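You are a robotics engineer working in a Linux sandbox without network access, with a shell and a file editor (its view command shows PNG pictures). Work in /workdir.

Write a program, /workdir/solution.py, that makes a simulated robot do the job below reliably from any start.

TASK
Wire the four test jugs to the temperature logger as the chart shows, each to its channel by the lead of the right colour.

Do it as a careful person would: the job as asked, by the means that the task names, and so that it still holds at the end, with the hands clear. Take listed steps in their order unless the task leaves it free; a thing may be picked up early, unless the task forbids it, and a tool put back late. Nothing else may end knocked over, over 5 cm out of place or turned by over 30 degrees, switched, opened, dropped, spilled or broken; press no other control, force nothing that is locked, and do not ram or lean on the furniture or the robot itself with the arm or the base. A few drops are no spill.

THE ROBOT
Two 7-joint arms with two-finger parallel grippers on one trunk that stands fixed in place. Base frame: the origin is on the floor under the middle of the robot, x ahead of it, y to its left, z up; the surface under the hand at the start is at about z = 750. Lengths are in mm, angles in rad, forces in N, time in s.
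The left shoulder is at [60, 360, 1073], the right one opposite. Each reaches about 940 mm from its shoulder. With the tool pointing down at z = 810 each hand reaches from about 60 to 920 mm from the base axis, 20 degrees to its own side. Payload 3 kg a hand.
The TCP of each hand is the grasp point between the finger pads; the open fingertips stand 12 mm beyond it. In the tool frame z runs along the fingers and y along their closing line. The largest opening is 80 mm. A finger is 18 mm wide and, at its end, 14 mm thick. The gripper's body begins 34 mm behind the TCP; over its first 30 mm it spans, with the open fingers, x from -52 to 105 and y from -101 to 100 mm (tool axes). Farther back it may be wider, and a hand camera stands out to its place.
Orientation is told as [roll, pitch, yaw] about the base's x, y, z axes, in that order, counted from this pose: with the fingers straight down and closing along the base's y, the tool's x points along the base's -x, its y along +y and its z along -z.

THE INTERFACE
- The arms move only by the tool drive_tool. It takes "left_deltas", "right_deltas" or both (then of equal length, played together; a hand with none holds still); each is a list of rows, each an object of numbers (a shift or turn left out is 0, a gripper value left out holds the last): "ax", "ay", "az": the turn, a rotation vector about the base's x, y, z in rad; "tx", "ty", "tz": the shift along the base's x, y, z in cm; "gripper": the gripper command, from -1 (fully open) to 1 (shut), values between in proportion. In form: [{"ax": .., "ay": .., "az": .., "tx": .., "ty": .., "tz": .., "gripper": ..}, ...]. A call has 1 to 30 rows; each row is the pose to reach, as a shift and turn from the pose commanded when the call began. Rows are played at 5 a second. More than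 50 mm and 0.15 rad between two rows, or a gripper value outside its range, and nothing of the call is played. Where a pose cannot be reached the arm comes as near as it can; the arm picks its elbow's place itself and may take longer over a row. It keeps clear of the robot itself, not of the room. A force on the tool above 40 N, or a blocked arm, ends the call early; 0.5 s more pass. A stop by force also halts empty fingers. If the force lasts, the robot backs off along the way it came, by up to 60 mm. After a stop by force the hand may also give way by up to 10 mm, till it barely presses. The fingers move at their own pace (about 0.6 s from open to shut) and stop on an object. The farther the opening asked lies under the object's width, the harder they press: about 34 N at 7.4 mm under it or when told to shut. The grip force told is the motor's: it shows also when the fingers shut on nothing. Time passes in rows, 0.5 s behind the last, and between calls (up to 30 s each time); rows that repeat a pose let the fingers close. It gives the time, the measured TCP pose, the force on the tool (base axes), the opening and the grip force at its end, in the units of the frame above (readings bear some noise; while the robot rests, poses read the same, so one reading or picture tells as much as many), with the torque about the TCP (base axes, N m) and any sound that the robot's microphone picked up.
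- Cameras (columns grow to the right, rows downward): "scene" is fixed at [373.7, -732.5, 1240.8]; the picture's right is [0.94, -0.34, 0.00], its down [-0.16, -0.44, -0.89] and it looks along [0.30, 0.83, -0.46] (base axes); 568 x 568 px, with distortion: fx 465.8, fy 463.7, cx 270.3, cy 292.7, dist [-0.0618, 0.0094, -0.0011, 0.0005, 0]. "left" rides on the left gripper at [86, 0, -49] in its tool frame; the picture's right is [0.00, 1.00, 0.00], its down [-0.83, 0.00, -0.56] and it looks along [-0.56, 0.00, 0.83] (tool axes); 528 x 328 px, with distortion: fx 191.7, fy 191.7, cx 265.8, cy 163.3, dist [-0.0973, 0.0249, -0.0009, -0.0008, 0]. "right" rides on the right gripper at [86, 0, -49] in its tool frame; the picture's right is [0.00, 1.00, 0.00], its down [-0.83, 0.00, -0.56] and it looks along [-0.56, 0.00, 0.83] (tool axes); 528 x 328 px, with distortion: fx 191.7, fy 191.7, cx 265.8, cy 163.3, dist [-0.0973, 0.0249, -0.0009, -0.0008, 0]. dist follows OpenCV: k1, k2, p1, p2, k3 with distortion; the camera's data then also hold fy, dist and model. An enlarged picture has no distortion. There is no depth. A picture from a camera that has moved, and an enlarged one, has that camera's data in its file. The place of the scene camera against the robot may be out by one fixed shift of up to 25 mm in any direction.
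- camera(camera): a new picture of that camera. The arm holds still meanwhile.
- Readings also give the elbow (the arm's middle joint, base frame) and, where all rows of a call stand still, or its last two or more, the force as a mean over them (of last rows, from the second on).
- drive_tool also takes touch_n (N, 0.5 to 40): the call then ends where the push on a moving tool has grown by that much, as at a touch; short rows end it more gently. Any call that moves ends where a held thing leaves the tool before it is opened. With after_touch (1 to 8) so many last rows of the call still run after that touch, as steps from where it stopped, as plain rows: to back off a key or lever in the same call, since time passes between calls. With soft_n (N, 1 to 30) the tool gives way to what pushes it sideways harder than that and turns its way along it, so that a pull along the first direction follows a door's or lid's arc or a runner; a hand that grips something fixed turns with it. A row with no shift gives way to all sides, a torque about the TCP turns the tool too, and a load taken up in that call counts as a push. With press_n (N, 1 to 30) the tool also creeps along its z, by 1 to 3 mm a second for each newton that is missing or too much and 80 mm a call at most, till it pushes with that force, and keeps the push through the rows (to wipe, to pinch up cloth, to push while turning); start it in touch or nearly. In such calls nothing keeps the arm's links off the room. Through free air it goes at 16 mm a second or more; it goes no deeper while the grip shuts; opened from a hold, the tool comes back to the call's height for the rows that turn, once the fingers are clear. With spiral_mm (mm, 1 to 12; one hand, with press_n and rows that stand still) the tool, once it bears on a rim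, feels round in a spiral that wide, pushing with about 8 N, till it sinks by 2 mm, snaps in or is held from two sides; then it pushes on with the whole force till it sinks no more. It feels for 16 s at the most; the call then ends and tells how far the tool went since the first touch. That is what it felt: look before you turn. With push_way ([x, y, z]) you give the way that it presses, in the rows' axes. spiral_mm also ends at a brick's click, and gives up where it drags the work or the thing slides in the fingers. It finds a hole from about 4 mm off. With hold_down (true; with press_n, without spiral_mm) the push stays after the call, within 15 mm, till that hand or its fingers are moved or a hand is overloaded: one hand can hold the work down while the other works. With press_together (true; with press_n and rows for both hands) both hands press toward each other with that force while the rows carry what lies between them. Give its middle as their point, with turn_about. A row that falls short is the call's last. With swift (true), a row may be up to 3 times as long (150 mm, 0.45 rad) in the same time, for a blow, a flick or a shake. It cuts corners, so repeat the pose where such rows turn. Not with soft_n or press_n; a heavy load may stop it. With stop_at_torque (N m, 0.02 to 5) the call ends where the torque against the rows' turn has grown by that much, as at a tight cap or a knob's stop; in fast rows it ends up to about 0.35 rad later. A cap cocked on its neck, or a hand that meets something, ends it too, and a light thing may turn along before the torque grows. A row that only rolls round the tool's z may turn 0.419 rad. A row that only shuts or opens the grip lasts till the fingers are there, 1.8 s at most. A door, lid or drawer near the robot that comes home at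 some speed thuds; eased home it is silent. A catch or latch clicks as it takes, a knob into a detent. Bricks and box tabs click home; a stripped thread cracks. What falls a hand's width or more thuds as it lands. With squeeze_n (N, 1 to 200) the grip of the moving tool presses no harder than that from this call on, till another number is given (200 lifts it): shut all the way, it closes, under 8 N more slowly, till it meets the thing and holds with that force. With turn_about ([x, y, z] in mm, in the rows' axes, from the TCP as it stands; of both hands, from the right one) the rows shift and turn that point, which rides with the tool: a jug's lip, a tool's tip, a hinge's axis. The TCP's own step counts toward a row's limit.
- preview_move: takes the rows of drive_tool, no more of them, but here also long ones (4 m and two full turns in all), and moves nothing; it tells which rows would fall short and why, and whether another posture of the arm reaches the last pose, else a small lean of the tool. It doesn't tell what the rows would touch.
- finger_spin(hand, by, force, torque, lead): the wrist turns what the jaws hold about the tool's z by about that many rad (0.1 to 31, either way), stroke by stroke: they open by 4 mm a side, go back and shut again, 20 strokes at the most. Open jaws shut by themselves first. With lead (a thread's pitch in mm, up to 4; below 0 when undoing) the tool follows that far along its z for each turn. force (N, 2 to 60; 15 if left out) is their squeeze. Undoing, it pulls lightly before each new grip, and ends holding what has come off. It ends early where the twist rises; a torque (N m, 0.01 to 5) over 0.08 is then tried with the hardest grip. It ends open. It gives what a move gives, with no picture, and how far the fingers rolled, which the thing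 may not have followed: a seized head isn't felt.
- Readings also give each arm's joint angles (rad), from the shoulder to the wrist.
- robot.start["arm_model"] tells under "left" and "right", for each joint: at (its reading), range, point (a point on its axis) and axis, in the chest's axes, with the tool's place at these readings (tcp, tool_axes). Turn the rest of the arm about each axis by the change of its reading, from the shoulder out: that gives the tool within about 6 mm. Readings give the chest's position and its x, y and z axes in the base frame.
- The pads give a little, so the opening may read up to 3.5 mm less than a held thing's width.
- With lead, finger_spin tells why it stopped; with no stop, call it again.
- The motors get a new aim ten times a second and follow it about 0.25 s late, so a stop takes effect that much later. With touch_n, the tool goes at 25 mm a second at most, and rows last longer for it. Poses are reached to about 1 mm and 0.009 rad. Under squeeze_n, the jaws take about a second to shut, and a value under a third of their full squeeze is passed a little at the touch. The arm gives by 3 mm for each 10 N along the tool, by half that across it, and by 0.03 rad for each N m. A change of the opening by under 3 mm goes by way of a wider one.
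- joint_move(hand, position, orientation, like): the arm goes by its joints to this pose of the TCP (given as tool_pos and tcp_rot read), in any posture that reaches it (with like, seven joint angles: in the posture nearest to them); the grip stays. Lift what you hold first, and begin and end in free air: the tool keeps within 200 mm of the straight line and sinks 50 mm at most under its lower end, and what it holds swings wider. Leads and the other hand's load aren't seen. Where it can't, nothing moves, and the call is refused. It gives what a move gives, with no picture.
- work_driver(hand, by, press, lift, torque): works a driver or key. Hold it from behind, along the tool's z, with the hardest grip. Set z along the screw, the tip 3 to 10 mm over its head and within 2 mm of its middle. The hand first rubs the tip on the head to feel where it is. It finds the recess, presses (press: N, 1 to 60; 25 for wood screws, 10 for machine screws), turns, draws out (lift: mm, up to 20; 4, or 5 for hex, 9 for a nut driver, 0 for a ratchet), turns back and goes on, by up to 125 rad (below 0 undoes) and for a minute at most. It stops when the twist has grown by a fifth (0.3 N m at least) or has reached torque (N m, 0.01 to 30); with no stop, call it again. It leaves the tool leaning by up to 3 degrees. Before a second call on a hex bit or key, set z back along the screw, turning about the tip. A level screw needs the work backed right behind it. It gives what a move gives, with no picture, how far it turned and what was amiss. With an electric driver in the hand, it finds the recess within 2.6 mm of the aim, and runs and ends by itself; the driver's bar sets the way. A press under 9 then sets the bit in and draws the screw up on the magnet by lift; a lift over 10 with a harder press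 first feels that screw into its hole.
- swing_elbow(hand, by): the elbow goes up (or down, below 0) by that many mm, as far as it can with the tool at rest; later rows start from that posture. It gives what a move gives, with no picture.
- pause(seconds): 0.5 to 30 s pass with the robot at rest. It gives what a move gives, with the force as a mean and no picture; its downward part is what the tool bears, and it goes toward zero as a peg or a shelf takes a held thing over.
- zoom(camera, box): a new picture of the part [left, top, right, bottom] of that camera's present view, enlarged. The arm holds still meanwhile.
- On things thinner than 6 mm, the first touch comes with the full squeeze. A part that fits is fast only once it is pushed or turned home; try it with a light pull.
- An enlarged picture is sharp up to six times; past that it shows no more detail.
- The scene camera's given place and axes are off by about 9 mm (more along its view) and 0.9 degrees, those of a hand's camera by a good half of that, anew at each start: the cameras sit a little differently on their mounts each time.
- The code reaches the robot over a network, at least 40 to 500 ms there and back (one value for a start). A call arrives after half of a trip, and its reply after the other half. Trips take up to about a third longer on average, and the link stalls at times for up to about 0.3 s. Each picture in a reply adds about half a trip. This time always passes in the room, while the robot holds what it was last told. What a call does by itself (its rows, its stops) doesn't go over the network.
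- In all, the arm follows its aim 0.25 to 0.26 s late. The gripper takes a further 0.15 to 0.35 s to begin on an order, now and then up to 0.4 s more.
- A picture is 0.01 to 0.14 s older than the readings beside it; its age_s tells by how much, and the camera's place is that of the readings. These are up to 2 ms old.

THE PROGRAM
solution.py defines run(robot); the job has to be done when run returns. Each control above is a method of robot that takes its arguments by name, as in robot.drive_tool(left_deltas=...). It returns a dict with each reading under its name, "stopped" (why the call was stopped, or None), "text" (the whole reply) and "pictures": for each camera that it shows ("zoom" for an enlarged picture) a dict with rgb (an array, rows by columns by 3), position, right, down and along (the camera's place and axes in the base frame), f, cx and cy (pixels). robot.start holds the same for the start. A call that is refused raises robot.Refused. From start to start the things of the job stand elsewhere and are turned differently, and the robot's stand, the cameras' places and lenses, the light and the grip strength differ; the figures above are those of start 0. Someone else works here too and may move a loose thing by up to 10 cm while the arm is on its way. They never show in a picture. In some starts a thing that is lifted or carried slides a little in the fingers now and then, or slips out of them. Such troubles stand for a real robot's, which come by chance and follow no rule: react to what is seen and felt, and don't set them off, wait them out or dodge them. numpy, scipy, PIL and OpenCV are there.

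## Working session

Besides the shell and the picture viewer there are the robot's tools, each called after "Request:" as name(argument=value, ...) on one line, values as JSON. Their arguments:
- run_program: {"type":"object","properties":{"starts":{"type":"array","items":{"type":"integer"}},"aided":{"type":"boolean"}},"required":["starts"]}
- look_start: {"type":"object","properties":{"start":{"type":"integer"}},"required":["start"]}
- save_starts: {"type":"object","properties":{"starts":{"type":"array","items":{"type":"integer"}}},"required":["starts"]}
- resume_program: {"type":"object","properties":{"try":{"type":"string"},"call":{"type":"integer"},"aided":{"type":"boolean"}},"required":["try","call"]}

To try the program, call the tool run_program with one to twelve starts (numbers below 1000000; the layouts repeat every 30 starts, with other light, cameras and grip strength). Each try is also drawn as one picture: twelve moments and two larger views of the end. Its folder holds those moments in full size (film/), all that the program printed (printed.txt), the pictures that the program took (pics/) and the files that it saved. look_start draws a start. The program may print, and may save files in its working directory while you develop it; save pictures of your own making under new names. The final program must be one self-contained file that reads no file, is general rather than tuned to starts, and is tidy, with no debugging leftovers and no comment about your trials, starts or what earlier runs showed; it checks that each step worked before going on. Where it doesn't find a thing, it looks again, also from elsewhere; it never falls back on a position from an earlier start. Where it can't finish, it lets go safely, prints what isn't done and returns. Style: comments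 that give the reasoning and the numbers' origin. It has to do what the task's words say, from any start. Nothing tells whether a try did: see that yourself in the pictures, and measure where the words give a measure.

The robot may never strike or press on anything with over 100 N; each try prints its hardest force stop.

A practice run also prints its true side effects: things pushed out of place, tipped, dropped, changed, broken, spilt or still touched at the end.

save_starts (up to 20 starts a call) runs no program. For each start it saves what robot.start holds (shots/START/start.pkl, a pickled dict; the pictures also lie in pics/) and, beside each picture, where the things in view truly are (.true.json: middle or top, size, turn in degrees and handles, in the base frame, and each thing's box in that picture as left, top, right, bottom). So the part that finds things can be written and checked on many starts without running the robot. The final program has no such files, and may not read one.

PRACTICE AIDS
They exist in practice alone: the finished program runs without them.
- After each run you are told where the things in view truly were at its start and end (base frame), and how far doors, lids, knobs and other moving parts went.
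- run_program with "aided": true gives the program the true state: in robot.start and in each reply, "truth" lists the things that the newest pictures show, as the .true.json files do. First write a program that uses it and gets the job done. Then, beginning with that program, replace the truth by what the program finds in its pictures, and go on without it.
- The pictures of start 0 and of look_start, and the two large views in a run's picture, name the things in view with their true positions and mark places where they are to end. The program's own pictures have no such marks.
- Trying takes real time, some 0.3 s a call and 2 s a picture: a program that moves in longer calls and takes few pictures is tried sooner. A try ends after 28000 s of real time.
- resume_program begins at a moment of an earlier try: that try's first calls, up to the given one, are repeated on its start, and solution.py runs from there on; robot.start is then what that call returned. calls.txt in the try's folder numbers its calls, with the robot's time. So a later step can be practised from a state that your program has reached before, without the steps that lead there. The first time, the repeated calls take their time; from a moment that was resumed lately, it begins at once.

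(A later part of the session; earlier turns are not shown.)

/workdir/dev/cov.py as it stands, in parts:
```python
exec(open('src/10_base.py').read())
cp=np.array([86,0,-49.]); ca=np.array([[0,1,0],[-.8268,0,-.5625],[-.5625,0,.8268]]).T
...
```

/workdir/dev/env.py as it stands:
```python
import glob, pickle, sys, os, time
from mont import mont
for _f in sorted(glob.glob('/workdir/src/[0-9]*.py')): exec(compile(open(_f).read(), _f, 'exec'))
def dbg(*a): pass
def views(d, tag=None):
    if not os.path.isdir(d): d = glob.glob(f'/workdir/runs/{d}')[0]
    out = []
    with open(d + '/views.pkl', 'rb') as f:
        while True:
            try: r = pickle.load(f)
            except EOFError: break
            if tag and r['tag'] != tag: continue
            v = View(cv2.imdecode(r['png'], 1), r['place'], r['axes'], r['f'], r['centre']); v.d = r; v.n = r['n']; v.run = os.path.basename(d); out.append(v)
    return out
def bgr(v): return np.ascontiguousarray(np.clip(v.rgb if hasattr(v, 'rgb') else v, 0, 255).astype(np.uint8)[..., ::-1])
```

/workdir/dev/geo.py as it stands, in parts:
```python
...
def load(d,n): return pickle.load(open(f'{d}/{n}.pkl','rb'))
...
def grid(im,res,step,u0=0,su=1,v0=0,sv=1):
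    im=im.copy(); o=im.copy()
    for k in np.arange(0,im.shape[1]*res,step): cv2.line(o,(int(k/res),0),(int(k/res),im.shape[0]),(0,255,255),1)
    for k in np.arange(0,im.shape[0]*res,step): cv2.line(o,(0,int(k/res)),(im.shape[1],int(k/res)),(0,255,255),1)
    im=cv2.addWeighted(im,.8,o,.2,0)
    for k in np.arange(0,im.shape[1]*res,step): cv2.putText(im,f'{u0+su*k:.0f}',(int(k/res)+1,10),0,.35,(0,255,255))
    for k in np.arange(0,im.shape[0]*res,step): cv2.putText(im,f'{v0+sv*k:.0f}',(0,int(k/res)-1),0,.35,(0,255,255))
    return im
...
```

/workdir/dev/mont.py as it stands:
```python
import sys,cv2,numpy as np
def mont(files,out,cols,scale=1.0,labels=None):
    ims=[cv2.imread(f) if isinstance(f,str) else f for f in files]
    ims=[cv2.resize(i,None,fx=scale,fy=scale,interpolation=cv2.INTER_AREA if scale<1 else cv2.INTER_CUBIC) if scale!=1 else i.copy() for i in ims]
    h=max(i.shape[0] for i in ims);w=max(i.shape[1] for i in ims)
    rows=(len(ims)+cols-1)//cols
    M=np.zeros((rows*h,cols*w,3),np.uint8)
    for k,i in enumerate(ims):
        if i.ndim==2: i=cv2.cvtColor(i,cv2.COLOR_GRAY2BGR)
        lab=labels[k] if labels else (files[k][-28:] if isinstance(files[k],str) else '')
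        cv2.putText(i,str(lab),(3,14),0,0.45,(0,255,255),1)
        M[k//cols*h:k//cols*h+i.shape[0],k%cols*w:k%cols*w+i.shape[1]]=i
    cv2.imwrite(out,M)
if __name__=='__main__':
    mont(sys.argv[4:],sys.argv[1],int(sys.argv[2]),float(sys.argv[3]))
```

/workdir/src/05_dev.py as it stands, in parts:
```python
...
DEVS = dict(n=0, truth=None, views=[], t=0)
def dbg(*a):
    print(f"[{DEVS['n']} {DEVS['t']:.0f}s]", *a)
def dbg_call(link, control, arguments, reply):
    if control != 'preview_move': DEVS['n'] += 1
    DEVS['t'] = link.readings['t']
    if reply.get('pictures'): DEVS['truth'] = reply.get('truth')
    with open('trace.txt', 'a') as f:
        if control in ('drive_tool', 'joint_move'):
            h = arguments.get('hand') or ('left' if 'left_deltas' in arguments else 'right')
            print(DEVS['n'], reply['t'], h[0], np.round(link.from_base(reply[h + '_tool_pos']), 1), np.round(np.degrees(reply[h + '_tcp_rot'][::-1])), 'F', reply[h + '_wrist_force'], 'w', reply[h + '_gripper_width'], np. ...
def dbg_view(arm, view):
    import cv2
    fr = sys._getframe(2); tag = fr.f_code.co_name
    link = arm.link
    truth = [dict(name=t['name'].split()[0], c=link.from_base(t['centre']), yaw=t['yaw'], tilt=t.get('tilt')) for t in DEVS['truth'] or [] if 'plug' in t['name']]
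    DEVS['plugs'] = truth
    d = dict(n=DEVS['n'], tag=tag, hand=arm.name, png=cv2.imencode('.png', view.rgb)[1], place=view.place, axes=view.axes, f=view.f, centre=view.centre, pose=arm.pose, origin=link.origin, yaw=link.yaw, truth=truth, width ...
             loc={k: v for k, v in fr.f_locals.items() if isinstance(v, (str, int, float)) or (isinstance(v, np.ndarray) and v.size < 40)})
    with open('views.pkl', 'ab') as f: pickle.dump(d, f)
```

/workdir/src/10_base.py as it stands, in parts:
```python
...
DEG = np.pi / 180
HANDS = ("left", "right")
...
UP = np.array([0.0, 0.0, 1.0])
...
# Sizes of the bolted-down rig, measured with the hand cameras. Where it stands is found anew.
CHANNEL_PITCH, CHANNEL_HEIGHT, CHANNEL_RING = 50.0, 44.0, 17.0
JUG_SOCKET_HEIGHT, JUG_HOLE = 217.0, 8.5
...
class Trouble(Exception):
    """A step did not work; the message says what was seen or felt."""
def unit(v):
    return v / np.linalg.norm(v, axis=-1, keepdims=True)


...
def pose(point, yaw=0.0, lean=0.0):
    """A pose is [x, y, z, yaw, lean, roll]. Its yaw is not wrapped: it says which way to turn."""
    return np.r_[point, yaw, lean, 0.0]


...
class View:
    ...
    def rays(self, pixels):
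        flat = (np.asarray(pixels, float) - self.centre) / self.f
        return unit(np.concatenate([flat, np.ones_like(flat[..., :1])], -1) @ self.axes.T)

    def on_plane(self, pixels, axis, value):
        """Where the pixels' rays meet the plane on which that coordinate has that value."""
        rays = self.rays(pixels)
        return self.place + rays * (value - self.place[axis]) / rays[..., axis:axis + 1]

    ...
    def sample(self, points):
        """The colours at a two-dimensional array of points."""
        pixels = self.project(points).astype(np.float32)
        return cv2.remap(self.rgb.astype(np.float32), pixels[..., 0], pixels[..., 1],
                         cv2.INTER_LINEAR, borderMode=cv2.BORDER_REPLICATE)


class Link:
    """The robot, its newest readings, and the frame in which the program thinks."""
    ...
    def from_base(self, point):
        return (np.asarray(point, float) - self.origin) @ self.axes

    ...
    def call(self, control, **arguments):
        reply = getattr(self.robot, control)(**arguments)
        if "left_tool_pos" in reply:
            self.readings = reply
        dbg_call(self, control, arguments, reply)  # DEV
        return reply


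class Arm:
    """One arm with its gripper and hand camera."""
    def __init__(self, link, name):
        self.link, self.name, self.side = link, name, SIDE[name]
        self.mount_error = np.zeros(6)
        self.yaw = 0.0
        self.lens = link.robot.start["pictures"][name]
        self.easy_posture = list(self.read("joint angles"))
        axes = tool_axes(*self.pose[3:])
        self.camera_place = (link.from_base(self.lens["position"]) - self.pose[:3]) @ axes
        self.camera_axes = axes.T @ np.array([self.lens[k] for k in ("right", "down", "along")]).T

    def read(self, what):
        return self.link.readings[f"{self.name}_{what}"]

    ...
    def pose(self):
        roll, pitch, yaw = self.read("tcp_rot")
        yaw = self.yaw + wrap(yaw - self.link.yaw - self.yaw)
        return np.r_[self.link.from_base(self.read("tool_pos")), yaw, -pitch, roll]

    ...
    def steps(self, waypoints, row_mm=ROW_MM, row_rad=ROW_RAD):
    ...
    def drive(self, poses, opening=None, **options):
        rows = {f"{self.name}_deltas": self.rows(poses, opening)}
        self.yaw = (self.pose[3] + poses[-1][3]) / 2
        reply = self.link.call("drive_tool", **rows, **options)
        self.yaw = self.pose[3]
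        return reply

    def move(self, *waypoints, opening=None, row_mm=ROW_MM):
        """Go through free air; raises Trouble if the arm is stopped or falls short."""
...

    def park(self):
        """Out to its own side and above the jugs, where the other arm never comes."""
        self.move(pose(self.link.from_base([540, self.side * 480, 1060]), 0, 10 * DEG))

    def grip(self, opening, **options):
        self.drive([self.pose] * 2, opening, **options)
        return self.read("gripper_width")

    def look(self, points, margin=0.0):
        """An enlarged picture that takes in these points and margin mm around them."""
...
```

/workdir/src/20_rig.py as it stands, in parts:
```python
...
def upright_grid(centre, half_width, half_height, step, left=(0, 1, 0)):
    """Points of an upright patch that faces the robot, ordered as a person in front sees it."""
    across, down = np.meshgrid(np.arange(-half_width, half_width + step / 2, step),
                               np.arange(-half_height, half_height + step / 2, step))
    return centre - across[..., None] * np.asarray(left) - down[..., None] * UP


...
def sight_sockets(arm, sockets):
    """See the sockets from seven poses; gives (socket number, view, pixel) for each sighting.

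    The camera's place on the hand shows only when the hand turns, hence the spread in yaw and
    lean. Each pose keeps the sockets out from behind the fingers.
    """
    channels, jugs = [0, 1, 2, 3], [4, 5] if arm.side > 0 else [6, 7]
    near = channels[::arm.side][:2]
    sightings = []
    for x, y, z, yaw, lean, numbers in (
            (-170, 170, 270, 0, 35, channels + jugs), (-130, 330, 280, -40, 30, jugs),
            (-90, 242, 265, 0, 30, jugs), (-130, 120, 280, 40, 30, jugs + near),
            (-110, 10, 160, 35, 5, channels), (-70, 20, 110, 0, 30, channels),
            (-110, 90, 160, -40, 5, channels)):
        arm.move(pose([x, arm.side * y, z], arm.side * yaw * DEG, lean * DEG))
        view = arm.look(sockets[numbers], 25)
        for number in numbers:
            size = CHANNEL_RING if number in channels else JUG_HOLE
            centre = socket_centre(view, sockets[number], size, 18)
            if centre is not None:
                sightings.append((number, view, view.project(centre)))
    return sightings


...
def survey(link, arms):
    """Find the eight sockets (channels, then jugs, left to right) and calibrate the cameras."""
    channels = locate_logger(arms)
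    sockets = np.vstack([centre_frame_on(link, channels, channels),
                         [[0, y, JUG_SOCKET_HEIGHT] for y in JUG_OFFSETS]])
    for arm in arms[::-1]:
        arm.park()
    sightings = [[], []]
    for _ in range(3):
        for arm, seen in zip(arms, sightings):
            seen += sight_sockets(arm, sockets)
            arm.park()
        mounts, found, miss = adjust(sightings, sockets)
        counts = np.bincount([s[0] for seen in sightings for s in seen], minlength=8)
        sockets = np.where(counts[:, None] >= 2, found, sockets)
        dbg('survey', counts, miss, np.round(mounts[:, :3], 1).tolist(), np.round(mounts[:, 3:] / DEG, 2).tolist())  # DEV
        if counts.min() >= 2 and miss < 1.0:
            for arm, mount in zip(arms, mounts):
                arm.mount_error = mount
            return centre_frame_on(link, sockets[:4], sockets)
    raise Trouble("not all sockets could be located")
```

View /workdir/v/a.png

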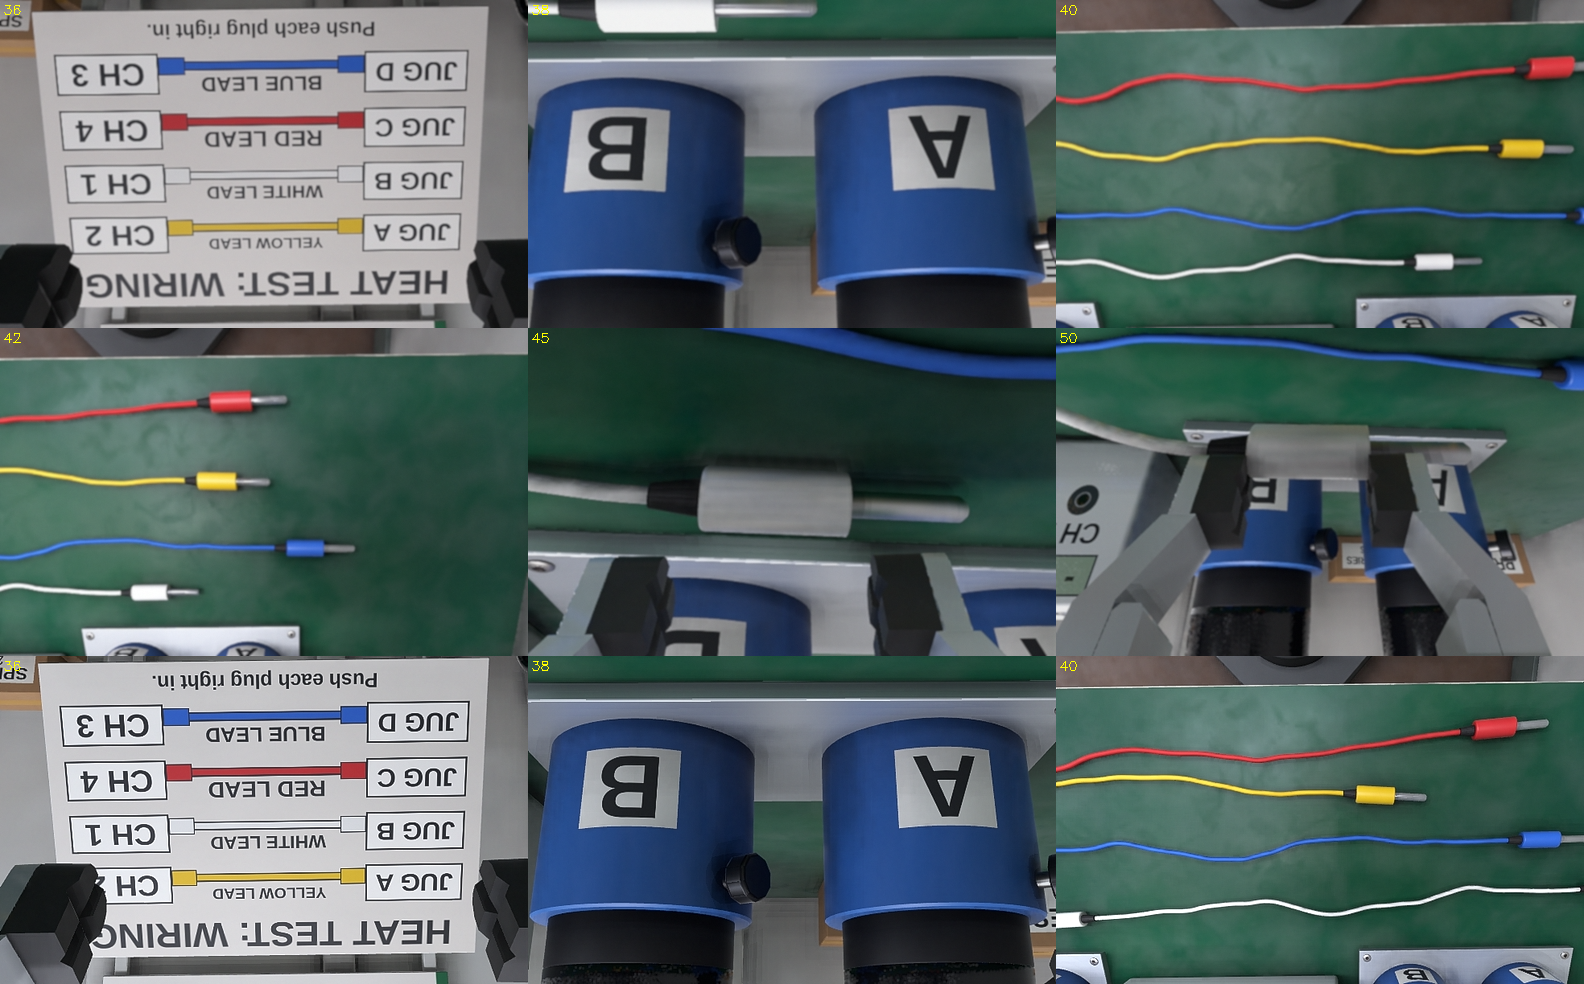

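```bash
cd /workdir; cat > dev/t4.py <<'E'
from env import *
from geo import grid
V=views('007_start22'); N={v.n:v for v in V}
def tri(*obs):
    A=np.zeros((3,3));b=np.zeros(3)
    for v,uv in obs:
        d=v.rays(uv);M=np.eye(3)-np.outer(d,d);A+=M;b+=M@v.place
    return np.round(np.linalg.solve(A,b),1)
def plane(v,o,u,w,nu,nw,res):
    a,b=np.meshgrid(np.arange(nu)*res,np.arange(nw)*res)
    return bgr(v.sample(np.array(o,float)+a[...,None]*np.array(u,float)+b[...,None]*np.array(w,float)))
print('plate corner',tri((N[40],(1357-1056,299)),(N[42],(82,629-328))),tri((N[40],(1575-1056,296)),(N[42],(299,626-328))))
print('table edge',N[42].on_plane((200,30),2,1),'left end',N[42].on_plane((521,250),2,1))
print([(v.n,v.d['hand'][0]) for v in V])
a=grid(plane(N[38],[5,360,110],[0,-1,0],[0,0,-1],480,240,.5),.5,20,360,-1,110,-1)
b=grid(plane(N[6],[120,360,9],[0,-1,0],[-1,0,0],480,240,.667),.667,20,360,-1,120,-1)
c=grid(plane(N[36],[200,240,380],[0,-1,0],[0,0,-1],480,240,1),1,40,240,-1,380,-1)
d=grid(plane(V[21],[200,240,380],[0,-1,0],[0,0,-1],480,240,1),1,40,240,-1,380,-1)
mont([a,b,c,d],'v/a.png',2,1,['']*4)
import json
for s in range(0,30):
    D=pickle.load(open(f'shots/{s}/start.pkl','rb')); o=[]
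    for h in HANDS:
        im=D['pictures'][h]['rgb'].astype(float); f=np.median(im[300:320,410:440].reshape(-1,3),0)
        g=im[(im[...,1]>im[...,0]*1.3)&(im[...,1]>im[...,2])]; g=np.median(g,0)
        o+=[np.round(f[[0,2]]/f[1],2).tolist(),np.round(g[[0,2]]/g[1],2).tolist(),int(g[1])]
    print(*o,end=' | ' if s%2==0 else '\n')
E
python3 dev/t4.py
```

```text
plate corner [-28.1 133.9   8.4] [-27.6 353.4   7.8]
table edge [-267.82  269.64    1.  ] left end [-74.25 574.57   1.  ]
[(2, 'l'), (6, 'l'), (8, 'l'), (10, 'l'), (12, 'l'), (14, 'l'), (16, 'l'), (18, 'l'), (21, 'r'), (23, 'r'), (25, 'r'), (27, 'r'), (29, 'r'), (31, 'r'), (33, 'r'), (36, 'l'), (38, 'l'), (40, 'l'), (42, 'l'), (45, 'l'), (50, 'l'), (55, 'r'), (57, 'r'), (59, 'r'), (61, 'r'), (66, 'r'), (71, 'r')]
[0.98, 0.98] [0.54, 0.77] 74 [0.99, 1.02] [0.53, 0.78] 79 | [0.97, 1.03] [0.55, 0.84] 75 [0.99, 0.99] [0.55, 0.78] 73
[0.97, 1.05] [0.51, 0.81] 67 [0.91, 1.01] [0.52, 0.81] 75 | [1.01, 0.99] [0.55, 0.78] 64 [0.99, 1.0] [0.52, 0.75] 69
[1.02, 1.03] [0.54, 0.81] 83 [0.99, 1.07] [0.55, 0.86] 87 | [0.92, 1.05] [0.53, 0.84] 70 [0.98, 1.05] [0.52, 0.81] 80
[1.0, 1.0] [0.54, 0.77] 57 [0.99, 0.98] [0.53, 0.77] 87 | [0.93, 1.04] [0.49, 0.81] 69 [0.98, 1.01] [0.54, 0.8] 83
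[0.96, 1.0] [0.56, 0.79] 66 [0.93, 1.03] [0.51, 0.8] 69 | [0.99, 0.99] [0.52, 0.79] 63 [0.95, 1.01] [0.52, 0.8] 89
[1.06, 0.98] [0.58, 0.76] 59 [1.01, 1.0] [0.54, 0.78] 79 | [0.99, 1.01] [0.55, 0.8] 76 [0.99, 1.03] [0.53, 0.81] 88
[0.99, 1.01] [0.56, 0.82] 61 [0.99, 1.0] [0.54, 0.78] 83 | [1.0, 1.02] [0.53, 0.81] 58 [1.01, 1.01] [0.54, 0.78] 63
[1.0, 0.99] [0.54, 0.77] 71 [0.94, 1.04] [0.53, 0.84] 70 | [1.03, 0.99] [0.55, 0.75] 80 [1.08, 0.98] [0.55, 0.74] 77
[0.99, 1.02] [0.55, 0.81] 58 [1.0, 1.06] [0.51, 0.8] 71 | [0.99, 1.0] [0.55, 0.79] 56 [0.9, 1.09] [0.49, 0.86] 85
[1.05, 0.97] [0.57, 0.77] 56 [0.99, 1.02] [0.55, 0.8] 85 | [0.97, 0.99] [0.53, 0.8] 64 [1.0, 1.01] [0.53, 0.78] 72
[1.02, 0.94] [0.59, 0.74] 78 [1.0, 0.92] [0.56, 0.71] 70 | [1.0, 0.98] [0.58, 0.78] 78 [1.0, 0.99] [0.55, 0.78] 83
[0.97, 1.04] [0.54, 0.83] 70 [0.96, 1.06] [0.54, 0.83] 84 | [0.95, 1.04] [0.54, 0.82] 67 [1.08, 0.95] [0.58, 0.74] 77
[0.93, 1.05] [0.51, 0.82] 77 [0.98, 1.02] [0.53, 0.78] 77 | [0.98, 1.02] [0.53, 0.81] 58 [1.01, 1.04] [0.54, 0.81] 67
[0.97, 0.98] [0.53, 0.76] 78 [1.01, 0.95] [0.57, 0.75] 83 | [1.02, 0.98] [0.56, 0.78] 55 [1.01, 1.0] [0.55, 0.77] 69
[1.03, 0.93] [0.58, 0.73] 84 [0.99, 0.98] [0.52, 0.75] 84 | [1.0, 1.02] [0.56, 0.81] 68 [1.04, 0.99] [0.59, 0.8] 94
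```

View /workdir/v/a.png

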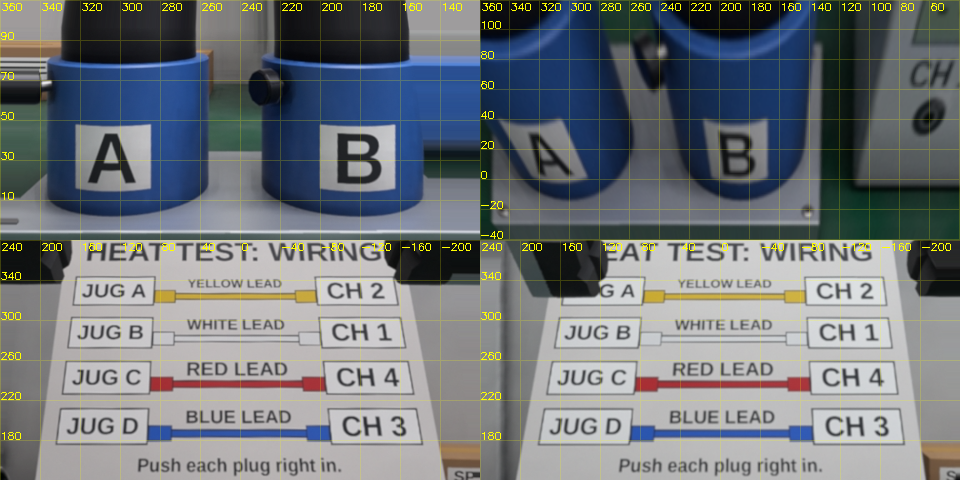

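```bash
cd /workdir; python3 - <<'E'
p='src/10_base.py'; s=open(p).read()
s=s.replace("50.0, 44.0, 17.0","50.0, 43.0, 17.0")
a=s.index("    def park(self)"); b=s.index("    def grip(self")
s=s[:a]+'''    def unwind(self):
        """Bring the elbow back over the line from shoulder to wrist; only in free air.

        Rows let the elbow drift round, towards the joints' ends and the wall on the left.
        """
        joints = list(self.read("joint angles"))
        if abs(joints[2]) > 0.6:
            joints[:3] = joints[0] + joints[2], joints[1] * np.cos(joints[2]), 0.0
            try:
                self.link.call("joint_move", hand=self.name, position=self.read("tool_pos"),
                               orientation=self.read("tcp_rot"), like=[float(j) for j in joints])
            except self.link.robot.Refused:
                pass    # nothing has moved, and the posture as it is will usually do

    def park(self):
        """Out to its own side and above the jugs, out of the other arm's way."""
        self.move(pose([-150, self.side * 390, 330], 0, -10 * DEG))
        self.unwind()

'''+s[b:]
s=s.replace('''        self.easy_posture = list(self.read("joint angles"))
''','')
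open(p,'w').write(s)
p='src/20_rig.py'; s=open(p).read()
s=s.replace('''(-170, 170, 270, 0, 35, channels + jugs), (-130, 330, 280, -40, 30, jugs),
            (-90, 242, 265, 0, 30, jugs), (-130, 120, 280, 40, 30, jugs + near),
            (-110, 10, 160, 35, 5, channels), (-70, 20, 110, 0, 30, channels),
            (-110, 90, 160, -40, 5, channels)):''','''(-130, 330, 295, -40, 25, jugs), (-90, 242, 275, 0, 25, jugs),
            (-130, 120, 295, 40, 25, jugs + near), (-110, 10, 160, 35, 5, channels),
            (-70, 20, 110, 0, 25, channels), (-110, 90, 160, -40, 5, channels),
            (-150, 200, 290, 0, 25, channels + jugs)):''')
s=s.replace('''    for arm in arms[::-1]:
        arm.park()
''','''    arms[1].park()
''')
open(p,'w').write(s)
p='src/05_dev.py'; s=open(p).read()
s=s.replace('''    print(f"[{DEVS['n']} {DEVS['t']:.0f}s]", *a)''','''    with open('log.txt', 'a') as f: print(f"[{DEVS['n']} {DEVS['t']:.0f}s]", *a, file=f)''')
s=s.replace("np.round(reply[h + '_joint angles'], 1),","np.round(reply[h + '_joint angles'], 1), 'el', round(link.from_base(reply[h + '_elbow'])[1]),")
s=s.replace('''    DEVS['plugs'] = truth
''','''    for t in truth:
        ends = [link.from_base(c) for l in DEVS['truth'] if l['name'] == t['name'] + ' lead' for c in l['corners']]
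        if ends: t['tail'] = min(ends, key=lambda e: np.linalg.norm(e - t['c']))
    DEVS['plugs'] = truth
''')
open(p,'w').write(s)
E
cat > src/30_read.py <<'E'

# ---------------------------------------------------------------------------- reading

COLOURS = ("red", "yellow", "blue", "white")


def ramp(value, low, high):
    return np.clip((value - low) / (high - low), 0, 1)


def hue_strength(rgb, colour):
    """How far that hue stands out, as a share of the brightness: about 0.5 to 0.7 on a lead.

    The cameras' colour casts are up to a tenth, so greys stay under about 0.15.
    """
    red, green, blue = np.moveaxis(np.asarray(rgb, np.float32), -1, 0)
    excess = {"red": red - green - np.maximum(green - blue, 0),
              "yellow": np.minimum(red, green) - blue,
              "blue": blue - np.maximum(red, green),
              "green": np.minimum(green - red, 3 * (green - blue) + 0.15 * green)}[colour]
    return excess / (np.max(rgb, -1) + 8.0)


def glyph_shape(mask):
    """A glyph scaled to one size and blurred, as a unit vector, so that typefaces agree."""
    x, y, width, height = cv2.boundingRect(mask.astype(np.uint8))
    small = cv2.resize(mask[y:y + height, x:x + width].astype(np.float32), (18, 24),
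                       interpolation=cv2.INTER_AREA)
    small = cv2.GaussianBlur(small, (0, 0), 1.2).ravel()
    return unit(small - small.mean() + 1e-6)


def last_glyph(grey):
    """The rightmost whole character on a label."""
    dark = grey < (np.percentile(grey, 2) + np.percentile(grey, 80)) / 2
    _, labels, boxes, _ = cv2.connectedComponentsWithStats(dark.astype(np.uint8))
    rows, columns = grey.shape
    whole = [(x, index) for index, (x, y, w, h, _) in enumerate(boxes)
             if x > 0 and y > 0 and x + w < columns and y + h < rows and h > 0.35 * rows]
    if not whole:
        raise Trouble("a label shows no character")
    return glyph_shape(labels == max(whole)[1])


def read_labels(patches, characters):
    """Which label ends in which character, given that each one occurs once."""
    def drawn(character, font):
        canvas = np.zeros((160, 160), np.uint8)
        return glyph_shape(cv2.putText(canvas, character, (30, 120), font, 4, 1, 12))

    fonts = (cv2.FONT_HERSHEY_SIMPLEX, cv2.FONT_HERSHEY_COMPLEX)
    likeness = np.array([[max(last_glyph(patch) @ drawn(c, font) for font in fonts)
                          for c in characters] for patch in patches])
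    labels, chosen = linear_sum_assignment(-likeness)
    dbg('read', np.round(likeness[labels, chosen], 2), np.round(np.sort(likeness, 1)[:, -2], 2))  # DEV
    if likeness[labels, chosen].min() < 0.4:
        raise Trouble("a label is not legible")
    return [characters[index] for index in chosen]


def chart_boxes(grey):
    """The chart's eight framed boxes as (x, y, width, height): each column from the top."""
    ground = cv2.morphologyEx(grey, cv2.MORPH_CLOSE, np.ones((11, 11)))
    for level in (0.88, 0.92, 0.8, 0.95):
        lines = (grey < level * ground).astype(np.uint8)
        outlines, tree = cv2.findContours(lines, cv2.RETR_CCOMP, cv2.CHAIN_APPROX_SIMPLE)
        boxes = []
        for index, outline in enumerate(outlines):
            x, y, w, h = cv2.boundingRect(outline)
            is_hole = tree[0, index, 3] >= 0
            if is_hole and h > 25 and 2 < w / h < 4 and cv2.contourArea(outline) > 0.82 * w * h:
                boxes.append((x, y, w, h))
        if len(boxes) == 8:
            boxes.sort()
            return [sorted(column, key=lambda box: box[1]) for column in (boxes[:4], boxes[4:])]
    raise Trouble("the chart's eight boxes are not all in view")


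def parse_chart(view, middle):
    """The chart's rows as (jug letter, colour, channel digit)."""
    rgb = view.sample(upright_grid(middle, 260, 140, 0.6))
    grey = cv2.GaussianBlur(rgb.mean(2), (0, 0), 0.8)
    jugs, channels = chart_boxes(grey)
    letters = read_labels([grey[y:y + h, x:x + w] for x, y, w, h in jugs], "ABCD")
    digits = read_labels([grey[y:y + h, x:x + w] for x, y, w, h in channels], "1234")
    # The drawn lead joins a row's boxes. The white one is the one with the least of any hue.
    gaps = [rgb[y:y + h, x + w:other[0]] for (x, y, w, h), other in zip(jugs, channels)]
    shares = [[np.mean(hue_strength(gap, c) > 0.3) for c in COLOURS[:3]] + [0.05] for gap in gaps]
    colours = [COLOURS[index] for index in np.argmax(shares, 1)]
    if len(set(colours)) < 4:
        raise Trouble("the chart's colours are not clear")
    return list(zip(letters, colours, digits))


def read_from(arm, places, points, margin, parse):
    """Look at the points from one place after another until parse can read the picture."""
    for place in places:
        arm.move(pose(place, 0, 25 * DEG))
        try:
            return parse(arm.look(points, margin))
        except Trouble as trouble:
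            reason = trouble
            dbg('read again:', trouble)  # DEV
    raise reason


def read_wiring(arms, sockets):
    """Read the chart and the labels; gives {colour: (its channel, its jug)}, as Sockets."""
    def read_patches(centres, half_width, half_height):
        return lambda view: [view.sample(upright_grid(c, half_width, half_height, 0.3)).mean(2)
                             for c in centres]

    # The chart stands some 200 mm behind the logger's front, with its rows about 260 mm up.
    middle = np.array([200.0, 0.0, 260.0])
    # A channel's name is 18 mm over its socket; a jug's is low on the front of its holder.
    channel_labels = sockets[:4] + 18 * UP
    jug_labels = sockets[4:] * [0, 1, 0] + [-12, 0, 38]
    reason = None
    for shift in ([0, 0, 0], [-40, 20, 30], [10, -20, 50]):
        try:
            letter_patches = []
            for arm, labels in zip(arms, (jug_labels[:2], jug_labels[2:])):
                arm.move(pose(labels.mean(0) + [-90, 0, 100] + shift, 0, 20 * DEG))
                letter_patches += read_patches(labels, 17, 18)(arm.look(labels, 35))
                arm.park()
            arm = arms[0]
            arm.move(pose(np.add([-90, 20, 130], shift), 0, 20 * DEG))
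            digit_patches = read_patches(channel_labels, 22, 9)(arm.look(channel_labels, 30))
            arm.move(pose(np.add([-110, 0, 400], shift), 0, 30 * DEG))
            chart = arm.look(middle + [[0, 210, 100], [0, -210, -110], [0, -210, 100]])
            arm.park()
            letters = read_labels(letter_patches, "ABCD")
            digits = read_labels(digit_patches, "1234")
            return {colour: (Socket(f"channel {digit}", sockets[digits.index(digit)]),
                             Socket(f"jug {letter}", sockets[4 + letters.index(letter)]))
                    for letter, colour, digit in parse_chart(chart, middle)}
        except Trouble as trouble:
            reason = trouble
            dbg('read again:', trouble)  # DEV
    raise reason


class Socket:
    def __init__(self, name, place):
        self.name, self.place = name, place

E
python3 - <<'E'
p='src/30_read.py'; s=open(p).read()
a=s.index("def read_from"); b=s.index("def read_wiring")
open(p,'w').write(s[:a]+s[b:])
E
cat > dev/t4.py <<'E'
from env import *
def dbg(*a): print(*a)
for r in ('007_start22','007_start5','007_start1'):
    V=views(r)
    for v in (V[15],V[21]):
        try: print(parse_chart(v,np.array([200.,0,260])))
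        except Trouble as t: print(t)
E
python3 dev/t4.py
cat > dev/exp2.py <<'E'
def run(robot):
    link = Link(robot); arms = [Arm(link, h) for h in HANDS]
    S = survey(link, arms)
    dbg(link.origin, link.yaw / DEG)
    W = read_wiring(arms, S); dbg({c: (a.name, b.name) for c, (a, b) in W.items()})
    for arm in arms:
        s = arm.side
        arm.move(pose([-90, s * 270, 275], 0, -18 * DEG), opening=80); arm.look([[-290, s * 270 - 230, 0], [10, s * 270 + 230, 0]])
        P = [p for p in DEVS['plugs'] if p['c'][1] * s > 0 and 'tail' in p]
        held = 0
        for p in sorted(P, key=lambda p: (p['name'] != 'white', p['c'][1] % 7)):
            d = unit(p['c'] - p['tail']); yaw = np.arctan2(d[1], d[0]); c = p['c'] - 9 * d
            try:
              if c[0] > -118 or abs(yaw) > 2:
                g = pose(c + 50 * UP, yaw - s * np.pi / 2, 15 * DEG); g[0] = min(g[0], -75)
                arm.move(g + np.r_[-20, 0, 60, 0, 0, 0], g, opening=42); arm.look([c], 50)
              else:
                g = pose(c - 4 * d + 8 * UP, yaw, 15 * DEG)
                arm.move(g + np.r_[0, 0, 90, 0, 0, 0], g + np.r_[0, 0, 35, 0, 0, 0], opening=26); arm.look([c - 32 * d, c + 50 * d], 15)
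                if held < 2:
                    held += 1
                    arm.drive(arm.steps([g + np.r_[0, 0, 8, 0, 0, 0]], 12)); arm.drive(arm.steps([g - np.r_[0, 0, 4, 0, 0, 0]], 1.2), touch_n=2.5)
                    z = arm.pose[2]
                    arm.move(arm.pose + np.r_[0, 0, 1, 0, 0, 0])
                    dbg('touch', z, 'w', arm.grip(0), arm.pose - g); g = arm.pose
                    arm.move(g + np.r_[0, 0, 40, 0, 0, 0]); arm.look([arm.pose[:3] - 3 * UP], 24)
                    arm.move(pose([-62, s * 185, 224], 0, 15 * DEG) if held == 1 else pose([-62, s * 75, 51], 0, 15 * DEG)); arm.look([arm.pose[:3] - 3 * UP], 24)
                    arm.move(g + np.r_[0, 0, 40, 0, 0, 0], g + np.r_[0, 0, 4, 0, 0, 0]); arm.grip(26)
              arm.move(arm.pose + np.r_[-20, 0, 90, 0, 0, 0])
            except Trouble as t: dbg(t); arm.move(arm.pose + np.r_[-20, 0, 90, 0, 0, 0], opening=30)
        arm.move(pose([-90, s * 200, 275], 0, -18 * DEG), opening=80); arm.look([[-290, s * 200 - 230, 0], [10, s * 200 + 230, 0]])
        arm.park()
E
cat src/*.py dev/exp2.py > solution.py
```

```text
a label is not legible
the chart's eight boxes are not all in view
the chart's eight boxes are not all in view
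the chart's eight boxes are not all in view
the chart's eight boxes are not all in view
the chart's eight boxes are not all in view
```

```bash
cd /workdir; cat > dev/t4.py <<'E'
from env import *
import env
env.dbg=print
v=views('007_start22')[15]
rgb = v.sample(upright_grid(np.array([200.,0,260]), 260, 140, 0.6))
grey = cv2.GaussianBlur(rgb.mean(2), (0, 0), 0.8)
jugs, channels = chart_boxes(grey); print(jugs,channels)
ims=[last_glyph(grey[y:y + h, x:x + w]) for x, y, w, h in jugs+channels]
for font in (0,3):
  for c in 'ABCD2143': ims.append(glyph_shape(cv2.putText(np.zeros((160,160),np.uint8), c, (30, 120), font, 4, 1, 12)))
A=np.array(ims); print(A[:8]@A[8:16].T); print(A[:8]@A[16:].T)
mont([np.clip(128+i.reshape(24,18)*1500,0,255).astype(np.uint8) for i in ims],'v/a.png',8,3,['']*24)
E
python3 dev/t4.py
```

```text
[(156, 95, 134, 46), (148, 163, 139, 49), (139, 236, 146, 53), (128, 315, 152, 58)] [(560, 95, 135, 46), (566, 163, 141, 49), (574, 236, 147, 53), (582, 315, 153, 58)]
[[ 0.92 -0.42 -0.36 -0.4  -0.05  0.07  0.49 -0.02]
 [-0.27  0.89  0.56  0.66  0.19 -0.08 -0.32  0.23]
 [-0.35  0.37  0.93  0.44  0.17 -0.15 -0.21  0.14]
 [-0.44  0.68  0.62  0.93  0.25 -0.01 -0.39  0.33]
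 [ 0.01 -0.02  0.11 -0.01  0.68 -0.22 -0.1   0.27]
 [ 0.   -0.21 -0.03 -0.21  0.35 -0.25  0.01  0.05]
 [ 0.19 -0.23 -0.28 -0.31 -0.14  0.13  0.04 -0.31]
 [-0.05  0.25  0.24  0.18  0.41  0.3  -0.07  0.61]]
[[ 0.66 -0.14 -0.42 -0.13 -0.15  0.18  0.43 -0.19]
 [-0.36  0.54  0.46  0.42  0.47 -0.38 -0.31  0.6 ]
 [-0.29  0.24  0.94  0.36  0.37 -0.16 -0.13  0.31]
 [-0.47  0.38  0.54  0.67  0.37 -0.41 -0.4   0.54]
 [ 0.31  0.16 -0.02  0.1   0.46  0.55  0.05  0.3 ]
 [ 0.46 -0.07 -0.16 -0.12  0.03  0.84  0.2  -0.07]
 [ 0.22 -0.15 -0.35 -0.27 -0.18  0.23  0.08 -0.13]
 [ 0.1   0.39  0.06  0.26  0.42  0.17  0.1   0.69]]
```

View /workdir/v/a.png

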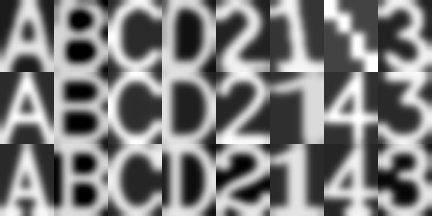

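```bash
cd /workdir; python3 - <<'E'
p='src/30_read.py'; s=open(p).read()
s=s.replace('''    whole = [(x, index) for index, (x, y, w, h, _) in enumerate(boxes)
             if x > 0 and y > 0 and x + w < columns and y + h < rows and h > 0.35 * rows]''','''    whole = [(x, index) for index, (x, y, w, h, ink) in enumerate(boxes)
             if x > 0 and y > 0 and x + w < columns and y + h < rows
             and h > 0.35 * rows and ink > 0.15 * h * h]     # scraps of a frame are thinner''')
open(p,'w').write(s)
E
cat src/*.py dev/exp2.py > solution.py
```

```text
(no output)
```

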